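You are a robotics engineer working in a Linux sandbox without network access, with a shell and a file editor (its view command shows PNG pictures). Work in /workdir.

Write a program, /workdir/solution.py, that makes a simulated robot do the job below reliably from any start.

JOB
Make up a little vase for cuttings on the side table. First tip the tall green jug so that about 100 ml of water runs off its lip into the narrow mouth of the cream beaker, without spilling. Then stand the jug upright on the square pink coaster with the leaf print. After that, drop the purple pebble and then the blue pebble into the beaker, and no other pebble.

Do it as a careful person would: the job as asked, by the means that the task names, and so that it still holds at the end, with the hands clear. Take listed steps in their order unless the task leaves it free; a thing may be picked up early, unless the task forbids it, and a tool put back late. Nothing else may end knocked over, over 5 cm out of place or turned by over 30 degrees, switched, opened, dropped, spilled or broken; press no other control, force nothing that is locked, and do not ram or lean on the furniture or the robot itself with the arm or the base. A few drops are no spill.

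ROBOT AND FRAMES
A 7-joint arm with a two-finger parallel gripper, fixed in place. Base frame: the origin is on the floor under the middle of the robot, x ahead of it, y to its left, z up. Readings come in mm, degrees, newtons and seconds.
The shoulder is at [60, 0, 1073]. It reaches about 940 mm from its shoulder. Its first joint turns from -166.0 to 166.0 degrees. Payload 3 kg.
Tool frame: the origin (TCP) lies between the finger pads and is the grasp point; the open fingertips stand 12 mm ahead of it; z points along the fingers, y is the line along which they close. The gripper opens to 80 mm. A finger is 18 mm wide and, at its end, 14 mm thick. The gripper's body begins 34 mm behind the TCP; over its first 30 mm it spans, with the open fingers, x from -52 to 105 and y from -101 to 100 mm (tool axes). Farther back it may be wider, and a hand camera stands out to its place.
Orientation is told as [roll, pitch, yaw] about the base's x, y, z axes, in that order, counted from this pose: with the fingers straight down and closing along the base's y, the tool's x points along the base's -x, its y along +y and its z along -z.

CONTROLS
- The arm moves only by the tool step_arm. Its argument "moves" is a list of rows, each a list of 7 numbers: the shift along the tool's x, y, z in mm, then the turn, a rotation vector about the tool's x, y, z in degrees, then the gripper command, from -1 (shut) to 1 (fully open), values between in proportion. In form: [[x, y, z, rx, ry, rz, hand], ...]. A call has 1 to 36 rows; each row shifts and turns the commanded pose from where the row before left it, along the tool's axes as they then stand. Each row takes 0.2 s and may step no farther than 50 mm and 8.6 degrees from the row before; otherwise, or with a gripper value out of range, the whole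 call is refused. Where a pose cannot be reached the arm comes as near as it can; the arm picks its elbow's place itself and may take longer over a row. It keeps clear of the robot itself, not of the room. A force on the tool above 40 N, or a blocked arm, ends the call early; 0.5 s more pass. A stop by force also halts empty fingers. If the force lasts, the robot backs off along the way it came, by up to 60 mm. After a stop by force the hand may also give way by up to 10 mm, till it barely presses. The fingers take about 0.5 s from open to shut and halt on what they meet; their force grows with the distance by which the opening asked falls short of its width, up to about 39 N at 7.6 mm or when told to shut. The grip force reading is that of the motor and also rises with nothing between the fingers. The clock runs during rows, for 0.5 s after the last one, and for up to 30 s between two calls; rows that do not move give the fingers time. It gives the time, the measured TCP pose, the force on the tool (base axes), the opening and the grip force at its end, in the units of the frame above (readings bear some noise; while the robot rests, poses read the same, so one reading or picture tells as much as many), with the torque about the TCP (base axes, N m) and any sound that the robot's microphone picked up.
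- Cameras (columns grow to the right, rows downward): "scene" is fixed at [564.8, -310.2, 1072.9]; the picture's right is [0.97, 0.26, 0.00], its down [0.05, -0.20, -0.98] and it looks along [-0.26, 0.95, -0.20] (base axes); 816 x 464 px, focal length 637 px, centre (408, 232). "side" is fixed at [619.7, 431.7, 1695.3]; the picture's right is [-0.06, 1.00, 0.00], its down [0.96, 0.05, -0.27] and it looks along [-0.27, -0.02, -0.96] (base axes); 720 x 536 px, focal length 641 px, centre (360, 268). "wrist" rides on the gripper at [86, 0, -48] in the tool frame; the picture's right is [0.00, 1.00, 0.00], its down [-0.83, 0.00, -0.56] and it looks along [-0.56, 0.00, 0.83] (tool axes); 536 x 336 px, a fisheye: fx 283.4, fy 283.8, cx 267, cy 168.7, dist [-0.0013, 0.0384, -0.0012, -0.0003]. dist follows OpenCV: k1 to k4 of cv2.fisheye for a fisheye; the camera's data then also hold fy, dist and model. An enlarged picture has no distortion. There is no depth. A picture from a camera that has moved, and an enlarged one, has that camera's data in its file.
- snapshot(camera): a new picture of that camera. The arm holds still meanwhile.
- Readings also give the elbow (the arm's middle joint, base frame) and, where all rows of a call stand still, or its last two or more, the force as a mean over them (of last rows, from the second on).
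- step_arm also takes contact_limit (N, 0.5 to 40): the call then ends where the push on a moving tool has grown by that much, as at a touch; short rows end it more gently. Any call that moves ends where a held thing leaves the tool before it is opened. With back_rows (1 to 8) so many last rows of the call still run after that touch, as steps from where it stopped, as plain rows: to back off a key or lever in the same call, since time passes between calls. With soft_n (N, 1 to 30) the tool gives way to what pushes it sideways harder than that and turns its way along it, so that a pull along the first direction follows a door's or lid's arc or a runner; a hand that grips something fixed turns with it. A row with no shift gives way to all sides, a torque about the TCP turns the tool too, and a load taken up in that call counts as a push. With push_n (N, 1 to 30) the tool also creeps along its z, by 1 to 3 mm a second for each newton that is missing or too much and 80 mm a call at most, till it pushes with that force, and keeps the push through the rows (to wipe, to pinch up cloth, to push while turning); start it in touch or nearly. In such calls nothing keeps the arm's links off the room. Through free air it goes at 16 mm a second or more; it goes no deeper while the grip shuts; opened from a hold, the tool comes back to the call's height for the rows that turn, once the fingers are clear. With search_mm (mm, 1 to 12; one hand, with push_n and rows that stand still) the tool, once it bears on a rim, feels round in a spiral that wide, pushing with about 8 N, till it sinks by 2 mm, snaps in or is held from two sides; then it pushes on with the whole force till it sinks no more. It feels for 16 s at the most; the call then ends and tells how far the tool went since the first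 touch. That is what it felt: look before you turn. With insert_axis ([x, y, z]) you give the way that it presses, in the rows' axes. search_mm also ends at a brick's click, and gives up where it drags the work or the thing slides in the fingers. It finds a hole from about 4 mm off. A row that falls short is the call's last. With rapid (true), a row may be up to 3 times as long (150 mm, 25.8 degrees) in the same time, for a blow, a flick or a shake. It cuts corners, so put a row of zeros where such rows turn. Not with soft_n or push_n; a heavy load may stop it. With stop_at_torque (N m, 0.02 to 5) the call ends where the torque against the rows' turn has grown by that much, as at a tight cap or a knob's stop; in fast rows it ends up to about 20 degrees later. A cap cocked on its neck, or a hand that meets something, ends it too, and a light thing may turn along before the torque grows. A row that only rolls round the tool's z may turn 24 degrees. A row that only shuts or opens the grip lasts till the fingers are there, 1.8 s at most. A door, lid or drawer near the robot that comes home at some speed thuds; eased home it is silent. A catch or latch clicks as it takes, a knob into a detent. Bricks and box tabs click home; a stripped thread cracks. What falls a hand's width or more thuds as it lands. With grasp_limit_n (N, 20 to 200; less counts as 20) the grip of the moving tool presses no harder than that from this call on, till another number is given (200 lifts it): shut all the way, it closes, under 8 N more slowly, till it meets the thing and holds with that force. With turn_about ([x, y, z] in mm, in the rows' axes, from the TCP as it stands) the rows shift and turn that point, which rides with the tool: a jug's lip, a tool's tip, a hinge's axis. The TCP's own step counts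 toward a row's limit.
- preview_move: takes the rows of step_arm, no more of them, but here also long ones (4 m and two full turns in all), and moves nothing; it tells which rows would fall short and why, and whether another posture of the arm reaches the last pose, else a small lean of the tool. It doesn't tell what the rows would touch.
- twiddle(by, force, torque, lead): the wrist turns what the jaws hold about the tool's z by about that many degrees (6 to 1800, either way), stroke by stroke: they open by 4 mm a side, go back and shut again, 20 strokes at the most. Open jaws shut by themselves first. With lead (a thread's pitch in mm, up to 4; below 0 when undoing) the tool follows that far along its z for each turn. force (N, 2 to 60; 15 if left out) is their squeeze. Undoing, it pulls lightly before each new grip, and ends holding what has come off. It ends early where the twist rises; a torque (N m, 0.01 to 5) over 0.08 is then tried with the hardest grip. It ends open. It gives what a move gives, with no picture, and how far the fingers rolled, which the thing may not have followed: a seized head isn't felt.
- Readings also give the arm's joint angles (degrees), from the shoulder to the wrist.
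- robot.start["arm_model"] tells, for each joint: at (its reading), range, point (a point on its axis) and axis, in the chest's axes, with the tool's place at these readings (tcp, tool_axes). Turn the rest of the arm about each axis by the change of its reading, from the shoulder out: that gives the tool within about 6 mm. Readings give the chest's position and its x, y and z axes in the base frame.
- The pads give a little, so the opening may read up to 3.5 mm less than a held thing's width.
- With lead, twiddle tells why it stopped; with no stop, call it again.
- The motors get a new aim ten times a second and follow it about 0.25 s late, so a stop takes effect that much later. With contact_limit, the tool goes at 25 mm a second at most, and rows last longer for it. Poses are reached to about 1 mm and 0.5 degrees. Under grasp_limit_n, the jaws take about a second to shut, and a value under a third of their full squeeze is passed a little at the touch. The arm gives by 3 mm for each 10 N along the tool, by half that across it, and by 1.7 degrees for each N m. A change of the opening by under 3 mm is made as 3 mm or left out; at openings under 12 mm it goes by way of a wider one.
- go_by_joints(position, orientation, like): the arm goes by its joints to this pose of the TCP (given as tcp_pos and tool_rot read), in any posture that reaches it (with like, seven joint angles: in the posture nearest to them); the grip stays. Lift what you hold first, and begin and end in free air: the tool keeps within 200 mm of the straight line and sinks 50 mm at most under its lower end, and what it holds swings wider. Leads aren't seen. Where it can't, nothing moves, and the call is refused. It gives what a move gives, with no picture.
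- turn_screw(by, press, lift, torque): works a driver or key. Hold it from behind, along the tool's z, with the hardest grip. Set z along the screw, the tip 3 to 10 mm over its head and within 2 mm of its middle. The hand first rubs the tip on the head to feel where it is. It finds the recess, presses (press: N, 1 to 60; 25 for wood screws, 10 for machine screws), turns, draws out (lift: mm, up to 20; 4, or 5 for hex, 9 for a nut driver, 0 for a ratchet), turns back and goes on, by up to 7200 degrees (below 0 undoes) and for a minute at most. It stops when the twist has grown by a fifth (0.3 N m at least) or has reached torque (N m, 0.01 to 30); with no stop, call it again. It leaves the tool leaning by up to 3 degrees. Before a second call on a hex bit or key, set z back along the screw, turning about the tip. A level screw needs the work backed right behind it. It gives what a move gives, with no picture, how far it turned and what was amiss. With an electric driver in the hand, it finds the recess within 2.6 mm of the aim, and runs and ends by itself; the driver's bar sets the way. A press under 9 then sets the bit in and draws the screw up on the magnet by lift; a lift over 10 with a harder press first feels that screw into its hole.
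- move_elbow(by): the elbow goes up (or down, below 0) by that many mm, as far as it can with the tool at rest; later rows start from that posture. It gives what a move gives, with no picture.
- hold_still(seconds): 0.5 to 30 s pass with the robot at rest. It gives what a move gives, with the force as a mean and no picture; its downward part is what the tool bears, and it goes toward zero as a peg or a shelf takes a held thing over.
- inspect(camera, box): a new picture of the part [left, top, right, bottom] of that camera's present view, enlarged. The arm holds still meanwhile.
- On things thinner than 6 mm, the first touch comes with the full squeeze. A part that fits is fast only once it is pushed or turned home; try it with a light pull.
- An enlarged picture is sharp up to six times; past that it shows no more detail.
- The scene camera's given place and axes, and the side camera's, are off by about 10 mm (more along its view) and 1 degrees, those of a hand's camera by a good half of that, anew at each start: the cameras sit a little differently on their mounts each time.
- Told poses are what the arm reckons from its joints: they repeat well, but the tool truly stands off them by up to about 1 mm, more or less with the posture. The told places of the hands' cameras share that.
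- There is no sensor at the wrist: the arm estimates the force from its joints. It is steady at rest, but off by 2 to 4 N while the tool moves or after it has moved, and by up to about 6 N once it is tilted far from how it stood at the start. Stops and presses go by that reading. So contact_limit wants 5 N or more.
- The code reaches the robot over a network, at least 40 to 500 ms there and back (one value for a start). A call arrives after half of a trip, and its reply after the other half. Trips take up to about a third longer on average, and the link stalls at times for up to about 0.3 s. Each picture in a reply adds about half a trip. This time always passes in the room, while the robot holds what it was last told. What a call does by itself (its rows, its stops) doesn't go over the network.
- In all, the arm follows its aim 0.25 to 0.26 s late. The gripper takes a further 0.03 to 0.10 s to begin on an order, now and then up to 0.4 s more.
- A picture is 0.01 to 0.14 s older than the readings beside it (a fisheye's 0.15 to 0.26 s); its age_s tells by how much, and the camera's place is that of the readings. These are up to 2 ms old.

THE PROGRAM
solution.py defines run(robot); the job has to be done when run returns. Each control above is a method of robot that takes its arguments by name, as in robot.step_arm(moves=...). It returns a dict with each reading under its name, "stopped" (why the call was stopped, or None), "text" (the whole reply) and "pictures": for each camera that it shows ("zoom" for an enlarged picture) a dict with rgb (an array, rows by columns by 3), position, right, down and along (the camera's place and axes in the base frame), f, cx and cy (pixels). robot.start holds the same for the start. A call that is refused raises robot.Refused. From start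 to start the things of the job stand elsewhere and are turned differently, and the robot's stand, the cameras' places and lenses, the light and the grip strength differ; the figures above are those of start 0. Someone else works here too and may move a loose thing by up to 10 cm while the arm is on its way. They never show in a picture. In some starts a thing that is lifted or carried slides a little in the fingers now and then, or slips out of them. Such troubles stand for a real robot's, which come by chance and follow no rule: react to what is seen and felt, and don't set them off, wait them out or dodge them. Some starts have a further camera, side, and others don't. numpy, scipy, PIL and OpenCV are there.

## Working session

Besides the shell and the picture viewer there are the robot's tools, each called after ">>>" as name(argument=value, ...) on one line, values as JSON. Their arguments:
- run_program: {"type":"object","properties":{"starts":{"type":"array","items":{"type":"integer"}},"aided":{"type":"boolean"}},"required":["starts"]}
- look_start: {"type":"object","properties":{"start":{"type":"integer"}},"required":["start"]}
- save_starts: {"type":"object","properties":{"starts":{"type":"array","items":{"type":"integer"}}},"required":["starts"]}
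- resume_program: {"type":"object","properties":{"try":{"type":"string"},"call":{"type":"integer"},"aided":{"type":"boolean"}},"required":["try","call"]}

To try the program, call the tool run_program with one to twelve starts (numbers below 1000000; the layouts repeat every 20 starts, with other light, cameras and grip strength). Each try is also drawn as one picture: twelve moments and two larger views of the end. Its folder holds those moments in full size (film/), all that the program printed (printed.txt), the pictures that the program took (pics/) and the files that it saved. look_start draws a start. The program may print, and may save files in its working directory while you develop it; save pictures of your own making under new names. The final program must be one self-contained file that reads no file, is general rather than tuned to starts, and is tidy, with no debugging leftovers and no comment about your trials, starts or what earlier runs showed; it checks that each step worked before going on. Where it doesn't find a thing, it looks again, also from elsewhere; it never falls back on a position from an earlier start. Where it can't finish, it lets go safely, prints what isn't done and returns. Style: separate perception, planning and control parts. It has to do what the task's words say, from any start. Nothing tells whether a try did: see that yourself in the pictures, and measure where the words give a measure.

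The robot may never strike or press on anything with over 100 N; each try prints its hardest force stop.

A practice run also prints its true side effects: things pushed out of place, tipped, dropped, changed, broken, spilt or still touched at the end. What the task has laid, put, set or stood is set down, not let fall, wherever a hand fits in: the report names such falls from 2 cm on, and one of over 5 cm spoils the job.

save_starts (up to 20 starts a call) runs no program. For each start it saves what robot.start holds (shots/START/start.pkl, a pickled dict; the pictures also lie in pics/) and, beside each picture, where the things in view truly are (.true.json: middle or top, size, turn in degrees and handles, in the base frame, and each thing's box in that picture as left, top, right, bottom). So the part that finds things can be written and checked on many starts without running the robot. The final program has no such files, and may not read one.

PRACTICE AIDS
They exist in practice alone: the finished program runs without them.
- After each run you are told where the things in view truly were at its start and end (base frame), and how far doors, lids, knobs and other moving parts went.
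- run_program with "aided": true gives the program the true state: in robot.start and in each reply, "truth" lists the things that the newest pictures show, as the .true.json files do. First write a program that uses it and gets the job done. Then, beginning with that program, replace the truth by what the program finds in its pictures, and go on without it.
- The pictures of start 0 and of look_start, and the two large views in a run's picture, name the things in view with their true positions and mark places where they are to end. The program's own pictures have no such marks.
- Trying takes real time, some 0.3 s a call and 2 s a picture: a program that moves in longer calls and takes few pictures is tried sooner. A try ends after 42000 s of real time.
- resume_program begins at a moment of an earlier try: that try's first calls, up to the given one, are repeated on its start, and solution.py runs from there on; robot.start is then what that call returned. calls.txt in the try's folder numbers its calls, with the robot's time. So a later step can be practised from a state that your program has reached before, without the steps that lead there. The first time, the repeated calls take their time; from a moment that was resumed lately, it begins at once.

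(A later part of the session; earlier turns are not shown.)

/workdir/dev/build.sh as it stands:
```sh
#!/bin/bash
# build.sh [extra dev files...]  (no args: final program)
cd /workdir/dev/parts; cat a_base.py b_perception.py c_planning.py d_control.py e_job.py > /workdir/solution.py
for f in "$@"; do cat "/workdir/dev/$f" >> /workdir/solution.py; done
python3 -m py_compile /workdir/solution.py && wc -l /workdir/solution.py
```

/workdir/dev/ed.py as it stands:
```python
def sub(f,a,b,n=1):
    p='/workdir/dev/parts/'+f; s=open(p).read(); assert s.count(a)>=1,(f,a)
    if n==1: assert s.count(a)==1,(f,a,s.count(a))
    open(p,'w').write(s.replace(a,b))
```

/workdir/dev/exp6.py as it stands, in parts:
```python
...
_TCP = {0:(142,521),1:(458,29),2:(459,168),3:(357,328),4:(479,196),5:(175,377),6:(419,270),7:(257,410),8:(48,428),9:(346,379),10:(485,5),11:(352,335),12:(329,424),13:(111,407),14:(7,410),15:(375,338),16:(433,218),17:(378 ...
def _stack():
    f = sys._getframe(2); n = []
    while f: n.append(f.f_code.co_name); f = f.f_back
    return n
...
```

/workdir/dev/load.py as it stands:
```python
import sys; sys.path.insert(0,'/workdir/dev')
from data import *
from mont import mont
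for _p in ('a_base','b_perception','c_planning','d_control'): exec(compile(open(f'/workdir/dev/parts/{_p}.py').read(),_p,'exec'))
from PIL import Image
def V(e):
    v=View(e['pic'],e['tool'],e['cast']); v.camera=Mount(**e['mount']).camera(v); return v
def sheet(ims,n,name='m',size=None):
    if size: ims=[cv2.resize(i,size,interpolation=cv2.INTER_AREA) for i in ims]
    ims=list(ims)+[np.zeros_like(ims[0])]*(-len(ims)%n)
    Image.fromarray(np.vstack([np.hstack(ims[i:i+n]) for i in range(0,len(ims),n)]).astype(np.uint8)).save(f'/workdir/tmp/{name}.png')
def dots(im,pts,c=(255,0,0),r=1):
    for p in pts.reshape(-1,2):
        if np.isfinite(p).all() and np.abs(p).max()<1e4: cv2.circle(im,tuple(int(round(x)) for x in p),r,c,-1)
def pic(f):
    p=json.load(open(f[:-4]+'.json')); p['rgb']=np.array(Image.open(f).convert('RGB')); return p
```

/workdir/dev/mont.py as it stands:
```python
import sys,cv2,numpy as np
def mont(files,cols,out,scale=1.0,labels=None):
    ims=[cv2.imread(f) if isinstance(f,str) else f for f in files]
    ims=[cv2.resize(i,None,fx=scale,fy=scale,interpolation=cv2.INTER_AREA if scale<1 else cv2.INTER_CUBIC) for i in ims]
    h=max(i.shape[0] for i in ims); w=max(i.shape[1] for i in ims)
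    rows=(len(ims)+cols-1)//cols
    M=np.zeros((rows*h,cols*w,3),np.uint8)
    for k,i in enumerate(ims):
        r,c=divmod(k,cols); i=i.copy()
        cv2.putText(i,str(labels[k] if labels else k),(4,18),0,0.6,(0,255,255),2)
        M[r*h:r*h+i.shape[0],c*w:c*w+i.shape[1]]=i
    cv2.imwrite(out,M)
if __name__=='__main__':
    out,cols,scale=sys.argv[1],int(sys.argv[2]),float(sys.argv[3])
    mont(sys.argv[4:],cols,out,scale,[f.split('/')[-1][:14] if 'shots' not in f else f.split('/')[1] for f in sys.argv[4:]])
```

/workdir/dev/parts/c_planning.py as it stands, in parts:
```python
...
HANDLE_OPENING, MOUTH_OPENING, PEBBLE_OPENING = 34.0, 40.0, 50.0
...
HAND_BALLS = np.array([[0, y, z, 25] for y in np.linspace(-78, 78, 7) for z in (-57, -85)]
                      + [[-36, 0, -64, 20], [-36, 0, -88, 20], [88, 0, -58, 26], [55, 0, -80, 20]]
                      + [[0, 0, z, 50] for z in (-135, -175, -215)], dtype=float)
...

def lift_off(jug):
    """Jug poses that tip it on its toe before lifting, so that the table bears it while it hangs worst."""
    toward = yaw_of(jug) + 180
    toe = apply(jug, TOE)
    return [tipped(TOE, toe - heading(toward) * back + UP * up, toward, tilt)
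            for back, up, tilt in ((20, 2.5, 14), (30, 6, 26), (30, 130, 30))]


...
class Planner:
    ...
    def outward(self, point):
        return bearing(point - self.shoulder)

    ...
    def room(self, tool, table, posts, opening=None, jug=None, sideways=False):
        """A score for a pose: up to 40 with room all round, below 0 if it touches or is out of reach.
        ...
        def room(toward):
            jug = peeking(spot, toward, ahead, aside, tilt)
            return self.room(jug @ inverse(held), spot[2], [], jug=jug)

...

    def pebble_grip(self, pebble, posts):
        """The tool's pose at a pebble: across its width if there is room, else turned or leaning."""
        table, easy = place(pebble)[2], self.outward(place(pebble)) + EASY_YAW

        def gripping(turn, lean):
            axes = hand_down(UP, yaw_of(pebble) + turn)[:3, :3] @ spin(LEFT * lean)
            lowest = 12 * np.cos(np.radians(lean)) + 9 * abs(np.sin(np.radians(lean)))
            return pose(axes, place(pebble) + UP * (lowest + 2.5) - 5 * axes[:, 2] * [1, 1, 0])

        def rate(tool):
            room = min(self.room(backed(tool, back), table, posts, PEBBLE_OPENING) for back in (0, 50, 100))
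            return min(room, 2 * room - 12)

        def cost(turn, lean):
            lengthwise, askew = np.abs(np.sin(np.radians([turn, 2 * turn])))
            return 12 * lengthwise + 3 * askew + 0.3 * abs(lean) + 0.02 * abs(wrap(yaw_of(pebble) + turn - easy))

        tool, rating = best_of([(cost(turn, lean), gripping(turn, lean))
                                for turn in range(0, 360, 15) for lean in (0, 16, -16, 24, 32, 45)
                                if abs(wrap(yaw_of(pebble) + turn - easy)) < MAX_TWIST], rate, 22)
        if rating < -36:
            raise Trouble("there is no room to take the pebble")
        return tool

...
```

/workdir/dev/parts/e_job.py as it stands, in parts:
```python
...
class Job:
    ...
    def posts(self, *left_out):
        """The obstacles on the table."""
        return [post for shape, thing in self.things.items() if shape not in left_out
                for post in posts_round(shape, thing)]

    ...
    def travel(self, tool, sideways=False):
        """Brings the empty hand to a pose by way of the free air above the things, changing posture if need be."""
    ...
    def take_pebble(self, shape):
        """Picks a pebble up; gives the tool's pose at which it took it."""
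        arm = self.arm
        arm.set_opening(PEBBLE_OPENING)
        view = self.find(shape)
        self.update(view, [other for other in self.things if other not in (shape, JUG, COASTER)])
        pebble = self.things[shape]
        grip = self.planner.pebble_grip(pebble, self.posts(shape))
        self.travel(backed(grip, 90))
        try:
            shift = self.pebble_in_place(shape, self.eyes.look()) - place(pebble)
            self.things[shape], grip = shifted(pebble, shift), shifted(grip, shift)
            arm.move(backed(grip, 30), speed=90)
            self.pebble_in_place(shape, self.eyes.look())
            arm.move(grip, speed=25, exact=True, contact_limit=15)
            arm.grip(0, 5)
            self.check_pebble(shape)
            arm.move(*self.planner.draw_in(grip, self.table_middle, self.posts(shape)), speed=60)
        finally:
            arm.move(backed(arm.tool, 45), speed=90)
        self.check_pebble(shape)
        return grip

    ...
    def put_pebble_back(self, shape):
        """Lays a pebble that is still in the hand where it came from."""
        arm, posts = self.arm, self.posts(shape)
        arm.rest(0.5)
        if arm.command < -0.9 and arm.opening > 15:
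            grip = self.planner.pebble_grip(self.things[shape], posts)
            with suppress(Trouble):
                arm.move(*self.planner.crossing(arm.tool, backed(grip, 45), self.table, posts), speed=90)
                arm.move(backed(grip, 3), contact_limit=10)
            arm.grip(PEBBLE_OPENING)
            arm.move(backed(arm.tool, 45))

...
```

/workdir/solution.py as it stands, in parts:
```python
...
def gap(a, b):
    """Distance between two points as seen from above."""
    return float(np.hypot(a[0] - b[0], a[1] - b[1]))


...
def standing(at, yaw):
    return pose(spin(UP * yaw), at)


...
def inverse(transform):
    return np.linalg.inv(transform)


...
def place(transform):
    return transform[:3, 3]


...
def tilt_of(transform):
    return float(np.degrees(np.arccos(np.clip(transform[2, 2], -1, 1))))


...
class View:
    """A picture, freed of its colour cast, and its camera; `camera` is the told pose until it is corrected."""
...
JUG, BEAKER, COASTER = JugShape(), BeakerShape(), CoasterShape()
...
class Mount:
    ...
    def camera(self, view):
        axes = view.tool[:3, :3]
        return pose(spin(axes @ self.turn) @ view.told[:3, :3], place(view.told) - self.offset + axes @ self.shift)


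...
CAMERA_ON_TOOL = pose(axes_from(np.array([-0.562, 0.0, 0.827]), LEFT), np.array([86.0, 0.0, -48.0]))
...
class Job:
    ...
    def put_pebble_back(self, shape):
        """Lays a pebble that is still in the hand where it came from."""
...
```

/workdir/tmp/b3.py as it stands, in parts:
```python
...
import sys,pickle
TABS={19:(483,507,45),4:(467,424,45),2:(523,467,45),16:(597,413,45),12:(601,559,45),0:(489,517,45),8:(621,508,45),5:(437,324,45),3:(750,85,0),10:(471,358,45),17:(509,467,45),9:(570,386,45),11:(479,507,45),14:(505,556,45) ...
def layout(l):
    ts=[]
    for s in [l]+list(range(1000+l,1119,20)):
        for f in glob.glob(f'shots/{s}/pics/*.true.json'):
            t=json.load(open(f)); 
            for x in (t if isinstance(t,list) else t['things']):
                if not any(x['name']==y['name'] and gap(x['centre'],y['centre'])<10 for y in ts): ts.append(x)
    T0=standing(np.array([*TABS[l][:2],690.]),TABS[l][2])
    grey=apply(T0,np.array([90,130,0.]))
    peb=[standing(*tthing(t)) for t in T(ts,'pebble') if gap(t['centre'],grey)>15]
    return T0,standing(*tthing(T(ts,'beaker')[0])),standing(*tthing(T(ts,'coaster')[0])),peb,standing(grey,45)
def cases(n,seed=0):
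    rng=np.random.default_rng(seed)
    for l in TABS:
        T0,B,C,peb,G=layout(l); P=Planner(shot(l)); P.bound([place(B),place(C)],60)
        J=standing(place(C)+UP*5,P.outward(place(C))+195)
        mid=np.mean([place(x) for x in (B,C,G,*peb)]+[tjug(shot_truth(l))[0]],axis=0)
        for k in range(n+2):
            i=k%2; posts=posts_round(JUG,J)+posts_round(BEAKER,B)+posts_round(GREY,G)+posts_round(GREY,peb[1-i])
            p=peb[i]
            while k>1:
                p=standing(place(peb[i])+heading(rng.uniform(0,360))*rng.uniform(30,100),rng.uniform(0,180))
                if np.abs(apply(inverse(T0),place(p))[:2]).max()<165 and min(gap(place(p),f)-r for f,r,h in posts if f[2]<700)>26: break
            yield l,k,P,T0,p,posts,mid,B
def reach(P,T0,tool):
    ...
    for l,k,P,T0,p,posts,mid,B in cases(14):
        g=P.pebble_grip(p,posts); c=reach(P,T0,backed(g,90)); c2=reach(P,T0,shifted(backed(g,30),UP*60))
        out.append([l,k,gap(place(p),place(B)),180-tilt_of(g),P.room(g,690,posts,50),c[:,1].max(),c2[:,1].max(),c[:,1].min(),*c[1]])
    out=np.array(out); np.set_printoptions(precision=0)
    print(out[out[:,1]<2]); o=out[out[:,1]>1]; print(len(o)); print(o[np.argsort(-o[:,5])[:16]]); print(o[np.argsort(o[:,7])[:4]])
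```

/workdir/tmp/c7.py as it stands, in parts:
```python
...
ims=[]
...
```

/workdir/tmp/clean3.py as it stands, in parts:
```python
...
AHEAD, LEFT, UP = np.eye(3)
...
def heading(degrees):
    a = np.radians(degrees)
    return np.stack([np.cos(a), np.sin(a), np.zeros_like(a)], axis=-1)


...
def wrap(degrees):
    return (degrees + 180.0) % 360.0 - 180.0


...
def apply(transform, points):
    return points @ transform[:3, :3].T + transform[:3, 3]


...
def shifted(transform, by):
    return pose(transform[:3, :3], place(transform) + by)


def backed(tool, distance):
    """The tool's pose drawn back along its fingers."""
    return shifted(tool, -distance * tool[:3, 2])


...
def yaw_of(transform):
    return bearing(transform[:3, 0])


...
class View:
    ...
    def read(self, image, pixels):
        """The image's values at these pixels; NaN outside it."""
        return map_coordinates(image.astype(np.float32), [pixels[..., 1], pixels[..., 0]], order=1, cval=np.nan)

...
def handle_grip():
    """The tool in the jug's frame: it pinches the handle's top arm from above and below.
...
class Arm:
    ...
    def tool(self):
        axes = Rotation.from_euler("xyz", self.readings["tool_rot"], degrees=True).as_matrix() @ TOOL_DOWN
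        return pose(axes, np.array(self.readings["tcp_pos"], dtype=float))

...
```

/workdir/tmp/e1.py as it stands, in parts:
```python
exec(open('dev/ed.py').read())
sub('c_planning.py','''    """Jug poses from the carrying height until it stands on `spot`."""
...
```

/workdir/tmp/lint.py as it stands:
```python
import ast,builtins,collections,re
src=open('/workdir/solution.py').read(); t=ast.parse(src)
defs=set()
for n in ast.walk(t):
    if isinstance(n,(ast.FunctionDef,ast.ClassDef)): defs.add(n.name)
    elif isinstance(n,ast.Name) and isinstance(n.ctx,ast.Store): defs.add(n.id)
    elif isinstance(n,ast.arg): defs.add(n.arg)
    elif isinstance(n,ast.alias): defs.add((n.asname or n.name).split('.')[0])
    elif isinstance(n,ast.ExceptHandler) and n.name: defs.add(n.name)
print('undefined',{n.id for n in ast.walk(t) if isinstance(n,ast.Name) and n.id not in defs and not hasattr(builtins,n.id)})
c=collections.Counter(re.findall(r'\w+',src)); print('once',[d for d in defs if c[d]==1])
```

```bash
cd /workdir && python3 - <<'EOF'
exec(open('dev/ed.py').read())
sub('c_planning.py','''def lift_off(jug):''','''def hovering(grip):
    """The tool's pose from which it closes in on a pebble."""
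    return shifted(backed(grip, 30), UP * 60)


def lift_off(jug):''')
sub('c_planning.py','''    def pebble_grip(self, pebble, posts):
        """The tool's pose at a pebble: across its width if there is room, else turned or leaning."""
''','''    def pebble_grip(self, pebble, middle, posts):
        """The tool's pose at a pebble: across its width if there is room, else turned or leaning.

        It is loath to lean the wrist far to the side of the table's `middle`, where other furniture stands.
        """
''')
sub('c_planning.py','''            room = min(self.room(backed(tool, back), table, posts, PEBBLE_OPENING) for back in (0, 50, 100))
''','''            room = min(self.room(at, table, posts, PEBBLE_OPENING) for at in (tool, backed(tool, 45), hovering(tool)))
''')
sub('c_planning.py','''            return 12 * lengthwise + 3 * askew + 0.3 * abs(lean) + 0.02 * abs(wrap(yaw_of(pebble) + turn - easy))
''','''            twist = abs(wrap(yaw_of(pebble) + turn - easy))
            aside = abs((apply(gripping(turn, lean), HAND_BALLS[-1, :3]) - middle) @ heading(self.outward(middle) + 90))
            return 12 * lengthwise + 3 * askew + 0.3 * abs(lean) + 0.02 * twist + 0.25 * max(0.0, aside - 200)
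''')
sub('e_job.py','''pebble_grip(pebble, self.posts(shape))
        self.travel(backed(grip, 90))''','''pebble_grip(pebble, self.table_middle, self.posts(shape))
        self.travel(hovering(grip))''')
sub('e_job.py','pebble_grip(self.things[shape], posts)','pebble_grip(self.things[shape], self.table_middle, posts)')
EOF
sed -i 's/P.pebble_grip(p,posts)/P.pebble_grip(p,mid,posts)/; s/print(out\[out\[:,1\]<2\]); /print(out[(out[:,1]<2)\&(out[:,3]>1)]); print("low room",np.sort(out[:,4])[:12]); /; s/-o\[:,5\])\[:16\]/-o[:,6])[:12]/' tmp/b3.py; python3 tmp/b3.py
```

```text
[[   4.    0.   94.   16.   22.   20.   28.  -33. -191.   20.  299.]
 [   2.    0.  103.   16.   28.   40.   46.  -21. -272.   40.  296.]
 [   2.    1.  103.   16.   24.  192.  177.  155. -245.  158.  300.]
 [  12.    0.  136.   16.   20.  121.  122.   10. -148.   88.  279.]
 [   5.    0.   86.   16.   12.   17.   29.  -39.  -94.   17.  307.]
 [  10.    1.  121.   16.   26.  218.  203.   96. -218.  158.  323.]
 [  14.    1.  131.   16.   27.  231.  215.   47. -157.  182.  321.]]
low room [-9. -5. -5. -3. -3. -3. -3. -2. -1. -1. -0. -0.]
196
[[  10.   11.   72.   45.   13.  329.  287.  169. -168.  262.  284.]
 [   2.    9.   69.   45.   12.  309.  269.  152. -205.  239.  275.]
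 [  11.    8.   83.   32.   11.  286.  255.   91.  -94.  224.  294.]
 [   0.   13.   85.   32.   15.  279.  248.   83. -148.  224.  306.]
 [  19.    6.  114.   24.   22.  265.  245.   75.  -37.  226.  320.]
 [   0.   11.   72.   45.   14.  266.  236.  117. -251.  188.  275.]
 [  11.   13.   68.   45.   12.  169.  233.  109. -261.  125.  288.]
 [  10.   15.   69.   45.   12.  254.  225.  133.    8.  226.  288.]
 [  12.    8.   75.   16.   -3.  239.  225.   89.  -98.  209.  319.]
 [   0.    9.   68.   45.   12.  241.  224.   79. -317.   79.  240.]
 [  19.   11.   70.   45.   12.  234.  213.   33. -309.   33.  235.]
 [  19.    4.   68.   45.   12.  233.  203.  111. -232.  156.  276.]]
[[  10.    8.  199.    0.   40.  -40.  -40. -158. -180. -123.  312.]
 [   8.   13.   66.   45.    6.  -56.  -39. -155. -136. -115.  269.]
 [  10.   12.  195.    0.   40.  -43.  -43. -154. -211. -120.  312.]
 [   8.   10.  211.   16.   24.  -49.  -44. -144. -194. -100.  296.]]
```

```bash
cd /workdir && dev/build.sh; python3 tmp/lint.py; awk 'length>120' solution.py; cp solution.py tmp/clean4.py; python3 - <<'EOF'
s=open('dev/exp6.py').read()
head=s[:s.index('def _stack')]
open('dev/exp8.py','w').write(head+'''
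TABS={19:(483,507,45),4:(467,424,45),2:(523,467,45),16:(597,413,45),12:(601,559,45),0:(489,517,45),8:(621,508,45),5:(437,324,45),3:(750,85,0),10:(471,358,45),17:(509,467,45),9:(570,386,45),11:(479,507,45),14:(505,556,45)}
_run = run
def run(robot):
    lay = min(_TCP, key=lambda k: gap(_TCP[k], robot.start['tcp_pos']))
    T0 = standing(np.array([*TABS[lay][:2], 690.]), TABS[lay][2])
    _d, _t = Job.drop_pebble, Job.take_pebble
    def tp(self, shape):
        g = _t(self, shape); print('took', round(gap(place(g), place(self.things[BEAKER]))), apply(inverse(T0), place(g))[:2].round(), 'lean', round(180 - tilt_of(g)), end='; '); return g
    def dp(self, shape):
        b = place(self.things[BEAKER]); r = 68 if shape is PURPLE else 82
        posts = self.posts(shape, BEAKER)
        spots = [b + heading(TABS[lay][2] + a) * r for a in range(90, 330, 10)]
        spot = next(p for p in spots if np.abs(apply(inverse(T0), p)[:2]).max() < 150 and min(gap(p, f) - q for f, q, h in posts) > 30)
        try:
            _t(self, shape)
            self.things[shape] = standing(spot, 60 * lay)
            self.put_pebble_back(shape)
        except Trouble as t:
            print('setup', t)
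        _d(self, shape)
    Job.drop_pebble, Job.take_pebble = dp, tp
    Job.pour = lambda self: None; Job.check_water = lambda self: None
    _run(robot)
''')
EOF
dev/build.sh exp8.py
```

```text
1714 /workdir/solution.py
undefined set()
once ['GREY']
1742 /workdir/solution.py
```

>>> run_program(starts=[19,11,10,2,0,12], aided=true)

```text
start 19: the program ran to its end; ended at 312 s after 172 calls; force stops 0; side effects: none; picture: runs/155_start19/film.png
truly, at the start (base frame, mm): enamel jug middle [532.0, 382.0, 805.0], turned -38.0 degrees; stoneware beaker middle [438.0, 528.0, 732.0], turned -150.0 degrees; printed coaster middle [602.0, 608.0, 692.0], turned -16.0 degrees; polished pebble middle [293.0, 544.0, 699.0], turned -109.0 degrees; polished pebble middle [324.0, 424.0, 699.0], turned 173.0 degrees
truly, at the end (base frame, mm): enamel jug middle [589.0, 584.0, 810.0], turned 153.0 degrees; stoneware beaker middle [438.0, 528.0, 732.0], turned -150.0 degrees; printed coaster middle [602.0, 608.0, 692.0], turned -16.0 degrees; polished pebble middle [437.0, 528.0, 703.0], turned -56.0 degrees; polished pebble middle [461.0, 523.0, 723.0], turned 175.0 degrees; polished pebble middle [455.0, 663.0, 699.0], turned -135.0 degrees; side table middle [483.0, 507.0, 347.0], turned -135.0 degrees
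took 60 [-21. 106.] lean 45; took 82 [-17. 128.] lean 16; The job is done.

start 11: the program ran to its end; ended at 283 s after 172 calls; force stops 0; side effects: none; picture: runs/155_start11/film.png
truly, at the start (base frame, mm): enamel jug middle [511.0, 386.0, 805.0], turned -131.0 degrees; stoneware beaker middle [399.0, 522.0, 732.0], turned -167.0 degrees; printed coaster middle [618.0, 570.0, 692.0], turned -70.0 degrees; polished pebble middle [478.0, 580.0, 699.0], turned -137.0 degrees; polished pebble middle [310.0, 435.0, 699.0], turned 71.0 degrees
truly, at the end (base frame, mm): enamel jug middle [612.0, 544.0, 810.0], turned 165.0 degrees; stoneware beaker middle [399.0, 522.0, 732.0], turned -167.0 degrees; printed coaster middle [618.0, 570.0, 692.0], turned -70.0 degrees; polished pebble middle [413.0, 521.0, 707.0], turned 103.0 degrees; polished pebble middle [388.0, 521.0, 703.0], turned 102.0 degrees; polished pebble middle [451.0, 662.0, 699.0], turned -135.0 degrees; side table middle [479.0, 507.0, 347.0], turned -135.0 degrees
truly, parts that move: radiator valve turns from 0 (shut) to 270 (open) degrees: 0 at the start, 0 to 0 on the way, 0 at the end
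took 61 [-49. 128.] lean 32; took 81 [-49. 148.] lean 16; The job is done.

start 10: the program ran to its end; ended at 392 s after 239 calls; force stops 0; side effects: my stone on the floor; picture: runs/155_start10/film.png
truly, at the start (base frame, mm): enamel jug middle [495.0, 254.0, 805.0], turned 135.0 degrees; stoneware beaker middle [366.0, 310.0, 732.0], turned -39.0 degrees; printed coaster middle [665.0, 375.0, 692.0], turned -6.0 degrees; polished pebble middle [419.0, 148.0, 699.0], turned -76.0 degrees; polished pebble middle [246.0, 327.0, 699.0], turned -93.0 degrees
truly, at the end (base frame, mm): enamel jug middle [648.0, 359.0, 810.0], turned 137.0 degrees; stoneware beaker middle [366.0, 310.0, 732.0], turned -39.0 degrees; printed coaster middle [665.0, 375.0, 692.0], turned -6.0 degrees; polished pebble middle [369.0, 301.0, 703.0], turned 95.0 degrees; polished pebble middle [174.0, 237.0, 14.0], turned -144.0 degrees
took 69 [-119.  108.] lean 32; took 82 [-112.  122.] lean 16; Trouble with the blue pebble: stopped in row 5: the held thing left the tool.
Trouble with the blue pebble: the blue pebble is not to be seen.
Trouble with the blue pebble: the blue pebble is not to be seen.
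Trouble with the blue pebble: the blue pebble is not to be seen.
Trouble with the blue pebble: the blue pebble is not to be seen.
Trouble with the blue pebble: the blue pebble is not to be seen.
Trouble with the blue pebble: the blue pebble is not to be seen.
Stopped: the blue pebble could not be brought into the beaker. Not done: drop the blue pebble into the beaker; keep the water in the beaker.

start 2: the program ran to its end; ended at 239 s after 151 calls; force stops 0; side effects: none; picture: runs/155_start2/film.png
truly, at the start (base frame, mm): enamel jug middle [546.0, 364.0, 805.0], turned 135.0 degrees; stoneware beaker middle [451.0, 487.0, 732.0], turned 99.0 degrees; printed coaster middle [657.0, 520.0, 692.0], turned -28.0 degrees; polished pebble middle [386.0, 407.0, 699.0], turned -89.0 degrees; polished pebble middle [352.0, 460.0, 699.0], turned -138.0 degrees
truly, at the end (base frame, mm): enamel jug middle [642.0, 498.0, 810.0], turned 146.0 degrees; stoneware beaker middle [451.0, 487.0, 732.0], turned 99.0 degrees; printed coaster middle [657.0, 520.0, 692.0], turned -28.0 degrees; polished pebble middle [450.0, 486.0, 703.0], turned -80.0 degrees; polished pebble middle [455.0, 469.0, 718.0], turned 180.0 degrees; polished pebble middle [494.0, 623.0, 699.0], turned -135.0 degrees; side table middle [522.0, 467.0, 347.0], turned -135.0 degrees
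setup the purple pebble is not where it was
took 118 [-112.  -26.] lean 0; took 84 [-39. 148.] lean 16; The job is done.

start 0: the program ran to its end; ended at 248 s after 160 calls; force stops 0; side effects: none; picture: runs/155_start0/film.png
truly, at the start (base frame, mm): enamel jug middle [512.0, 413.0, 805.0], turned 135.0 degrees; stoneware beaker middle [415.0, 521.0, 732.0], turned 84.0 degrees; printed coaster middle [647.0, 566.0, 692.0], turned -70.0 degrees; polished pebble middle [340.0, 421.0, 699.0], turned -94.0 degrees; polished pebble middle [286.0, 482.0, 699.0], turned 102.0 degrees
truly, at the end (base frame, mm): enamel jug middle [634.0, 543.0, 810.0], turned 149.0 degrees; stoneware beaker middle [415.0, 521.0, 732.0], turned 84.0 degrees; printed coaster middle [647.0, 566.0, 692.0], turned -70.0 degrees; polished pebble middle [417.0, 520.0, 703.0], turned 15.0 degrees; polished pebble middle [399.0, 505.0, 722.0], turned -55.0 degrees; polished pebble middle [460.0, 672.0, 699.0], turned -135.0 degrees; side table middle [489.0, 517.0, 347.0], turned -135.0 degrees
took 67 [-49. 122.] lean 45; took 82 [-47. 138.] lean 16; The job is done.

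start 12: the program ran to its end; ended at 254 s after 159 calls; force stops 0; side effects: none; picture: runs/155_start12/film.png
truly, at the start (base frame, mm): enamel jug middle [625.0, 455.0, 805.0], turned 135.0 degrees; stoneware beaker middle [415.0, 571.0, 732.0], turned -165.0 degrees; printed coaster middle [701.0, 600.0, 692.0], turned 51.0 degrees; polished pebble middle [520.0, 658.0, 699.0], turned 49.0 degrees; polished pebble middle [555.0, 548.0, 699.0], turned 15.0 degrees
truly, at the end (base frame, mm): enamel jug middle [688.0, 578.0, 810.0], turned 149.0 degrees; stoneware beaker middle [415.0, 570.0, 732.0], turned -165.0 degrees; printed coaster middle [701.0, 600.0, 692.0], turned 51.0 degrees; polished pebble middle [410.0, 578.0, 703.0], turned 67.0 degrees; polished pebble middle [425.0, 560.0, 707.0], turned 45.0 degrees; polished pebble middle [573.0, 714.0, 699.0], turned -135.0 degrees
took 66 [-149.   81.] lean 32; took 81 [-139.   61.] lean 16; The job is done.
```

```bash
cd /workdir && cp tmp/clean4.py solution.py; sed -n 135,160p runs/155_start10/calls.txt | tr '\n' ';'; python3 - <<'EOF'
exec(open('dev/load.py').read())
fs=sorted(glob.glob('runs/155_start10/pics/*.png')); z=[i for i,f in enumerate(fs) if 'zoom' in f]
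i=z[-3]; ims=[]
for f in fs[i-5:i+3]:
    v=View(pic(f)); tool=v.camera@inverse(CAMERA_ON_TOOL); print(f[-14:],place(tool),round(180-tilt_of(tool))); ims.append(v.rgb)
sheet(ims,4,size=(402,252))
EOF
```

```text
135 209.0 s hold_still;136 209.2 s snapshot;137 214.8 s step_arm;138 215.9 s hold_still;139 216.1 s snapshot;140 217.6 s step_arm;141 218.8 s hold_still;142 219.0 s snapshot;143 220.9 s step_arm;144 222.8 s step_arm;145 223.9 s step_arm;146 225.1 s step_arm;147 226.6 s step_arm;148 227.8 s hold_still;149 230.9 s step_arm;150 232.0 s hold_still;151 232.2 s snapshot;152 232.4 s inspect;153 234.3 s step_arm;154 235.5 s hold_still;155 235.6 s snapshot;156 235.9 s inspect;157 242.9 s step_arm;158 244.1 s hold_still;159 244.3 s snapshot;160 244.5 s inspect;/149_wrist.png [243.6 334.  733.7] 16
/162_wrist.png [320.1 409.8 980.5] 34
/166_wrist.png [299.8 365.3 794. ] 16
/169_wrist.png [299.4 364.9 733.9] 16
/179_wrist.png [ 408.7  296.7 1020.7] 34
s/180_zoom.png [ 408.7  296.7 1020.7] 34
/183_wrist.png [ 409.   302.1 1020.8] 34
s/184_zoom.png [ 409.   302.1 1020.8] 34
```

View /workdir/tmp/m.png

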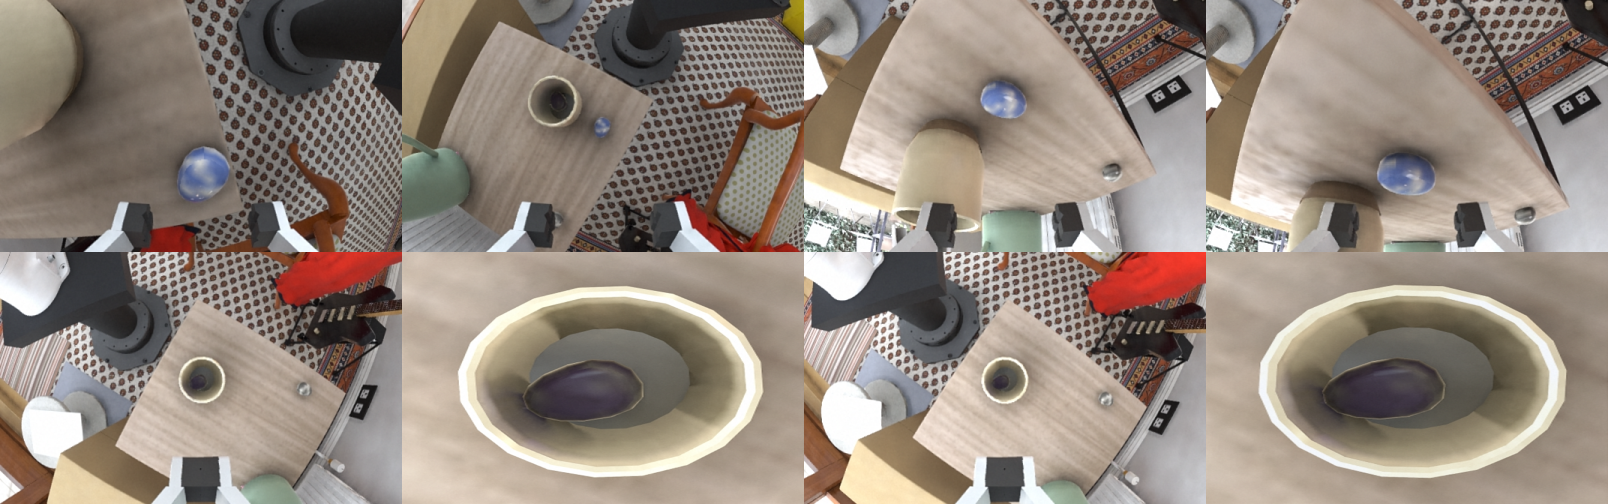

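```bash
cd /workdir && dev/build.sh; cmp solution.py tmp/clean4.py; md5sum solution.py
```

```text
1714 /workdir/solution.py
4baf8cb55bd29ed0b97297555ba90307  solution.py
```

>>> run_program(starts=[712,713,714,715,716,717,718,719,720,721,722,723])

```text
start 712: the program ran to its end; ended at 248 s after 172 calls; force stops 0; side effects: none; picture: runs/156_start712/film.png
truly, at the start (base frame, mm): enamel jug middle [625.0, 455.0, 805.0], turned 135.0 degrees; stoneware beaker middle [415.0, 571.0, 732.0], turned -165.0 degrees; printed coaster middle [701.0, 600.0, 692.0], turned 51.0 degrees; polished pebble middle [519.0, 659.0, 699.0], turned 49.0 degrees; polished pebble middle [555.0, 548.0, 699.0], turned 15.0 degrees
truly, at the end (base frame, mm): enamel jug middle [687.0, 577.0, 810.0], turned 147.0 degrees; stoneware beaker middle [415.0, 571.0, 732.0], turned -165.0 degrees; printed coaster middle [701.0, 600.0, 692.0], turned 51.0 degrees; polished pebble middle [417.0, 565.0, 703.0], turned 48.0 degrees; polished pebble middle [422.0, 584.0, 718.0], turned 14.0 degrees; polished pebble middle [573.0, 714.0, 699.0], turned -135.0 degrees; side table middle [601.0, 559.0, 347.0], turned -135.0 degrees
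The beaker holds about 101 ml.
The job is done.

start 713: the program ran to its end; ended at 295 s after 178 calls; force stops 0; side effects: none; picture: runs/156_start713/film.png
truly, at the start (base frame, mm): enamel jug middle [674.0, 271.0, 805.0], turned -40.0 degrees; stoneware beaker middle [496.0, 408.0, 732.0], turned -67.0 degrees; printed coaster middle [731.0, 529.0, 692.0], turned 141.0 degrees; polished pebble middle [530.0, 289.0, 699.0], turned -83.0 degrees; polished pebble middle [595.0, 396.0, 699.0], turned -140.0 degrees
truly, at the end (base frame, mm): enamel jug middle [715.0, 508.0, 810.0], turned 143.0 degrees; stoneware beaker middle [496.0, 408.0, 732.0], turned -67.0 degrees; printed coaster middle [731.0, 529.0, 692.0], turned 141.0 degrees; polished pebble middle [500.0, 416.0, 703.0], turned -79.0 degrees; polished pebble middle [488.0, 394.0, 708.0], turned -25.0 degrees; polished pebble middle [616.0, 572.0, 699.0], turned -135.0 degrees
The beaker holds about 108 ml.
The job is done.

start 714: the program ran to its end; ended at 349 s after 225 calls; force stops 0; side effects: none; picture: runs/156_start714/film.png
truly, at the start (base frame, mm): enamel jug middle [532.0, 436.0, 805.0], turned -45.0 degrees; stoneware beaker middle [455.0, 583.0, 732.0], turned -3.0 degrees; printed coaster middle [698.0, 593.0, 692.0], turned -133.0 degrees; polished pebble middle [365.0, 447.0, 699.0], turned 32.0 degrees; polished pebble middle [324.0, 585.0, 699.0], turned 119.0 degrees
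truly, at the end (base frame, mm): enamel jug middle [684.0, 571.0, 810.0], turned 148.0 degrees; stoneware beaker middle [455.0, 583.0, 732.0], turned -3.0 degrees; printed coaster middle [698.0, 593.0, 692.0], turned -133.0 degrees; polished pebble middle [458.0, 584.0, 703.0], turned 28.0 degrees; polished pebble middle [474.0, 595.0, 722.0], turned 126.0 degrees; polished pebble middle [477.0, 711.0, 699.0], turned -135.0 degrees; side table middle [505.0, 556.0, 347.0], turned -135.0 degrees
The beaker holds about 101 ml.
Trouble with the purple pebble: the purple pebble is not where it was.
Trouble with the purple pebble: stopped in row 3: the held thing left the tool.
Trouble with the purple pebble: stopped in row 3: the held thing left the tool.
The job is done.

start 715: the program ran to its end; ended at 244 s after 172 calls; force stops 0; side effects: none; picture: runs/156_start715/film.png
truly, at the start (base frame, mm): enamel jug middle [509.0, 268.0, 805.0], turned 135.0 degrees; stoneware beaker middle [445.0, 385.0, 732.0], turned 125.0 degrees; printed coaster middle [656.0, 365.0, 692.0], turned -130.0 degrees; polished pebble middle [354.0, 344.0, 699.0], turned -15.0 degrees; polished pebble middle [301.0, 402.0, 699.0], turned -56.0 degrees; polished pebble middle [457.0, 527.0, 699.0], turned -135.0 degrees
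truly, at the end (base frame, mm): enamel jug middle [636.0, 347.0, 810.0], turned 132.0 degrees; stoneware beaker middle [445.0, 386.0, 732.0], turned 125.0 degrees; printed coaster middle [656.0, 365.0, 692.0], turned -130.0 degrees; polished pebble middle [435.0, 388.0, 703.0], turned 27.0 degrees; polished pebble middle [461.0, 384.0, 707.0], turned -102.0 degrees; polished pebble middle [457.0, 527.0, 699.0], turned -135.0 degrees; side table middle [485.0, 372.0, 347.0], turned -135.0 degrees
The beaker holds about 100 ml.
The job is done.

start 716: the program ran to its end; ended at 277 s after 189 calls; force stops 0; side effects: none; picture: runs/156_start716/film.png
truly, at the start (base frame, mm): enamel jug middle [600.0, 268.0, 805.0], turned -28.0 degrees; stoneware beaker middle [475.0, 475.0, 732.0], turned -136.0 degrees; printed coaster middle [731.0, 480.0, 692.0], turned -179.0 degrees; polished pebble middle [573.0, 422.0, 699.0], turned 61.0 degrees; polished pebble middle [368.0, 397.0, 699.0], turned -68.0 degrees
truly, at the end (base frame, mm): enamel jug middle [714.0, 458.0, 810.0], turned 140.0 degrees; stoneware beaker middle [475.0, 475.0, 732.0], turned -136.0 degrees; printed coaster middle [731.0, 480.0, 692.0], turned -179.0 degrees; polished pebble middle [484.0, 492.0, 710.0], turned -131.0 degrees; polished pebble middle [468.0, 466.0, 703.0], turned -39.0 degrees; polished pebble middle [568.0, 569.0, 699.0], turned -135.0 degrees; side table middle [597.0, 413.0, 347.0], turned -135.0 degrees
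The beaker holds about 95 ml.
Trouble with the blue pebble: the blue pebble is not where it was.
The job is done.

start 717: the program ran to its end; ended at 255 s after 164 calls; force stops 0; side effects: spilled 12 ml or g; something was spilt; picture: runs/156_start717/film.png
truly, at the start (base frame, mm): enamel jug middle [533.0, 363.0, 805.0], turned 135.0 degrees; stoneware beaker middle [382.0, 545.0, 733.0], turned 53.0 degrees; printed coaster middle [660.0, 494.0, 693.0], turned 90.0 degrees; polished pebble middle [385.0, 427.0, 699.0], turned -26.0 degrees; polished pebble middle [438.0, 452.0, 700.0], turned -58.0 degrees
truly, at the end (base frame, mm): enamel jug middle [644.0, 473.0, 810.0], turned 144.0 degrees; stoneware beaker middle [382.0, 545.0, 733.0], turned 53.0 degrees; printed coaster middle [660.0, 494.0, 692.0], turned 90.0 degrees; polished pebble middle [380.0, 560.0, 706.0], turned -9.0 degrees; polished pebble middle [378.0, 534.0, 704.0], turned -4.0 degrees; polished pebble middle [481.0, 622.0, 700.0], turned -135.0 degrees; side table middle [509.0, 467.0, 348.0], turned -135.0 degrees
The beaker holds about 101 ml.
The job is done.

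start 718: the program ran to its end; ended at 339 s after 186 calls; force stops 0; side effects: none; picture: runs/156_start718/film.png
truly, at the start (base frame, mm): enamel jug middle [509.0, 330.0, 805.0], turned -133.0 degrees; stoneware beaker middle [464.0, 509.0, 732.0], turned -50.0 degrees; printed coaster middle [614.0, 504.0, 692.0], turned 41.0 degrees; polished pebble middle [363.0, 403.0, 699.0], turned -172.0 degrees; polished pebble middle [288.0, 435.0, 699.0], turned -94.0 degrees
truly, at the end (base frame, mm): enamel jug middle [607.0, 481.0, 810.0], turned 162.0 degrees; stoneware beaker middle [464.0, 509.0, 732.0], turned -50.0 degrees; printed coaster middle [614.0, 504.0, 692.0], turned 41.0 degrees; polished pebble middle [468.0, 514.0, 703.0], turned -135.0 degrees; polished pebble middle [453.0, 516.0, 719.0], turned 131.0 degrees; polished pebble middle [477.0, 619.0, 699.0], turned -135.0 degrees; side table middle [506.0, 463.0, 347.0], turned -135.0 degrees
The beaker holds about 93 ml.
The job is done.

start 719: the program ran to its end; ended at 284 s after 179 calls; force stops 0; side effects: none; picture: runs/156_start719/film.png
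truly, at the start (base frame, mm): enamel jug middle [532.0, 382.0, 805.0], turned -38.0 degrees; stoneware beaker middle [438.0, 528.0, 732.0], turned -150.0 degrees; printed coaster middle [602.0, 608.0, 692.0], turned -16.0 degrees; polished pebble middle [293.0, 544.0, 699.0], turned -109.0 degrees; polished pebble middle [324.0, 424.0, 699.0], turned 173.0 degrees
truly, at the end (base frame, mm): enamel jug middle [589.0, 581.0, 810.0], turned 153.0 degrees; stoneware beaker middle [438.0, 528.0, 732.0], turned -150.0 degrees; printed coaster middle [602.0, 608.0, 692.0], turned -16.0 degrees; polished pebble middle [429.0, 538.0, 708.0], turned -120.0 degrees; polished pebble middle [446.0, 518.0, 705.0], turned 48.0 degrees; polished pebble middle [455.0, 663.0, 699.0], turned -135.0 degrees; side table middle [483.0, 507.0, 347.0], turned -135.0 degrees
The beaker holds about 104 ml.
The job is done.

start 720: the program ran to its end; ended at 125 s after 91 calls; force stops 0; side effects: spilled 35 ml or g; enamel jug was dropped, not set down; something was spilt; picture: runs/156_start720/film.png
truly, at the start (base frame, mm): enamel jug middle [512.0, 413.0, 805.0], turned 135.0 degrees; stoneware beaker middle [415.0, 521.0, 732.0], turned 84.0 degrees; printed coaster middle [647.0, 567.0, 692.0], turned -70.0 degrees; polished pebble middle [340.0, 421.0, 699.0], turned -94.0 degrees; polished pebble middle [285.0, 482.0, 699.0], turned 102.0 degrees
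truly, at the end (base frame, mm): enamel jug middle [148.0, 298.0, 120.0], turned 123.0 degrees; stoneware beaker middle [416.0, 521.0, 732.0], turned 85.0 degrees; printed coaster middle [647.0, 567.0, 692.0], turned -70.0 degrees; polished pebble middle [373.0, 493.0, 699.0], turned 63.0 degrees; polished pebble middle [285.0, 482.0, 699.0], turned 102.0 degrees; side table middle [489.0, 517.0, 347.0], turned -135.0 degrees; polished pebble middle [460.0, 672.0, 699.0], turned -135.0 degrees
Stopped: stopped in row 11: the held thing left the tool. Not done: pour about 100 ml into the beaker; stand the jug on the coaster; drop the purple pebble into the beaker; drop the blue pebble into the beaker; keep the water in the beaker.

start 721: the program ran to its end; ended at 239 s after 164 calls; force stops 0; side effects: none; picture: runs/156_start721/film.png
truly, at the start (base frame, mm): enamel jug middle [553.0, 356.0, 805.0], turned 115.0 degrees; stoneware beaker middle [458.0, 571.0, 732.0], turned -119.0 degrees; printed coaster middle [608.0, 614.0, 692.0], turned 57.0 degrees; polished pebble middle [387.0, 375.0, 699.0], turned -173.0 degrees; polished pebble middle [450.0, 461.0, 699.0], turned 169.0 degrees; polished pebble middle [503.0, 644.0, 699.0], turned -135.0 degrees
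truly, at the end (base frame, mm): enamel jug middle [594.0, 588.0, 810.0], turned 152.0 degrees; stoneware beaker middle [458.0, 571.0, 732.0], turned -119.0 degrees; printed coaster middle [608.0, 614.0, 692.0], turned 57.0 degrees; polished pebble middle [457.0, 556.0, 705.0], turned 169.0 degrees; polished pebble middle [467.0, 581.0, 706.0], turned 158.0 degrees; polished pebble middle [503.0, 644.0, 699.0], turned -135.0 degrees
The beaker holds about 104 ml.
The job is done.

start 722: the program ran to its end; ended at 272 s after 165 calls; force stops 0; side effects: none; picture: runs/156_start722/film.png
truly, at the start (base frame, mm): enamel jug middle [546.0, 364.0, 805.0], turned 135.0 degrees; stoneware beaker middle [451.0, 487.0, 732.0], turned 99.0 degrees; printed coaster middle [657.0, 520.0, 692.0], turned -28.0 degrees; polished pebble middle [386.0, 407.0, 699.0], turned -89.0 degrees; polished pebble middle [352.0, 460.0, 699.0], turned -138.0 degrees
truly, at the end (base frame, mm): enamel jug middle [642.0, 497.0, 810.0], turned 145.0 degrees; stoneware beaker middle [451.0, 486.0, 732.0], turned 99.0 degrees; printed coaster middle [657.0, 520.0, 692.0], turned -28.0 degrees; polished pebble middle [453.0, 474.0, 706.0], turned 76.0 degrees; polished pebble middle [445.0, 501.0, 707.0], turned -169.0 degrees; polished pebble middle [494.0, 623.0, 699.0], turned -135.0 degrees; side table middle [522.0, 467.0, 347.0], turned -135.0 degrees
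The beaker holds about 99 ml.
The job is done.

start 723: the program ran to its end; ended at 304 s after 164 calls; force stops 0; side effects: none; picture: runs/156_start723/film.png
truly, at the start (base frame, mm): enamel jug middle [693.0, -5.0, 805.0], turned 90.0 degrees; stoneware beaker middle [743.0, 200.0, 732.0], turned -45.0 degrees; printed coaster middle [887.0, 135.0, 692.0], turned -87.0 degrees; polished pebble middle [649.0, 95.0, 699.0], turned -22.0 degrees; polished pebble middle [640.0, 220.0, 699.0], turned 23.0 degrees
truly, at the end (base frame, mm): enamel jug middle [862.0, 124.0, 810.0], turned 114.0 degrees; stoneware beaker middle [743.0, 200.0, 732.0], turned -45.0 degrees; printed coaster middle [887.0, 135.0, 692.0], turned -87.0 degrees; polished pebble middle [739.0, 197.0, 703.0], turned -28.0 degrees; polished pebble middle [754.0, 190.0, 719.0], turned -51.0 degrees; polished pebble middle [840.0, 215.0, 699.0], turned 180.0 degrees; clip tuner button middle [1020.0, 478.0, 1008.0], slid to -0.0 (shut 0.0, open 3.0); low e string tuning peg middle [1025.0, 547.0, 942.0], turned to 0.0 degrees (shut -180.0, open 180.0); a string tuning peg middle [1032.0, 547.0, 968.0], turned to 0.0 degrees (shut -180.0, open 180.0); d string tuning peg middle [1039.0, 547.0, 994.0], turned to 0.0 degrees (shut -180.0, open 180.0); g string tuning peg middle [1045.0, 547.0, 1020.0], turned to 0.0 degrees (shut -180.0, open 180.0)
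truly, parts that move: clip tuner button slides from 0 (shut) to 3 (open) mm: -0 at the start, -0 to -0 on the way, -0 at the end; low e string tuning peg turns from -180 (shut) to 180 (open) degrees: 0 at the start, 0 to 0 on the way, 0 at the end; a string tuning peg turns from -180 (shut) to 180 (open) degrees: 0 at the start, 0 to 0 on the way, 0 at the end; d string tuning peg turns from -180 (shut) to 180 (open) degrees: 0 at the start, 0 to 0 on the way, 0 at the end; g string tuning peg turns from -180 (shut) to 180 (open) degrees: 0 at the start, 0 to 0 on the way, 0 at the end
The beaker holds about 100 ml.
The job is done.
```

```bash
cd /workdir; sed -n 55,91p runs/156_start720/calls.txt | tr '\n' ';'; echo; python3 - <<'EOF'
exec(open('dev/load.py').read())
fs=sorted(glob.glob('runs/156_start720/pics/*wrist.png'))
ims=[]
for f in fs[-12:]:
    v=View(pic(f)); tool=v.camera@inverse(CAMERA_ON_TOOL); print(f[-14:],place(tool),round(tilt_of(tool@inverse(handle_grip())))); ims.append(v.rgb)
sheet(ims,3)
EOF
```

```text
55 67.5 s hold_still;56 67.5 s snapshot;57 67.7 s inspect;58 71.3 s step_arm;59 72.4 s hold_still;60 72.4 s snapshot;61 74.9 s step_arm;62 76.0 s hold_still;63 76.0 s snapshot;64 78.7 s step_arm;65 79.7 s hold_still;66 79.8 s snapshot;67 85.3 s step_arm;68 86.3 s hold_still;69 86.4 s snapshot;70 89.3 s step_arm;71 92.9 s step_arm;72 93.9 s hold_still;73 94.0 s snapshot;74 94.1 s inspect;75 97.8 s step_arm;76 98.9 s hold_still;77 98.9 s snapshot;78 101.2 s step_arm;79 102.2 s hold_still;80 102.3 s snapshot;81 105.4 s step_arm;82 106.4 s hold_still;83 106.5 s snapshot;84 109.0 s step_arm;85 111.8 s step_arm;86 112.8 s hold_still;87 112.9 s snapshot;88 121.0 s step_arm;89 122.5 s step_arm;90 124.3 s step_arm;91 125.5 s step_arm;
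/057_wrist.png [488.6 389.7 904.4] 14
/062_wrist.png [ 525.8  426.8 1053. ] 29
/066_wrist.png [ 514.6  442.7 1017.5] 73
/071_wrist.png [384.2 417.7 994.4] 74
/074_wrist.png [383.2 417.9 933.4] 74
/078_wrist.png [391.  439.  917.9] 83
/082_wrist.png [389.8 434.1 915.4] 82
/087_wrist.png [ 511.8  440.5 1017.8] 75
/092_wrist.png [379.7 418.6 994.6] 74
/095_wrist.png [380.  417.5 935.5] 74
/099_wrist.png [390.1 445.3 924. ] 86
/104_wrist.png [380.1 417.6 995.6] 75
```

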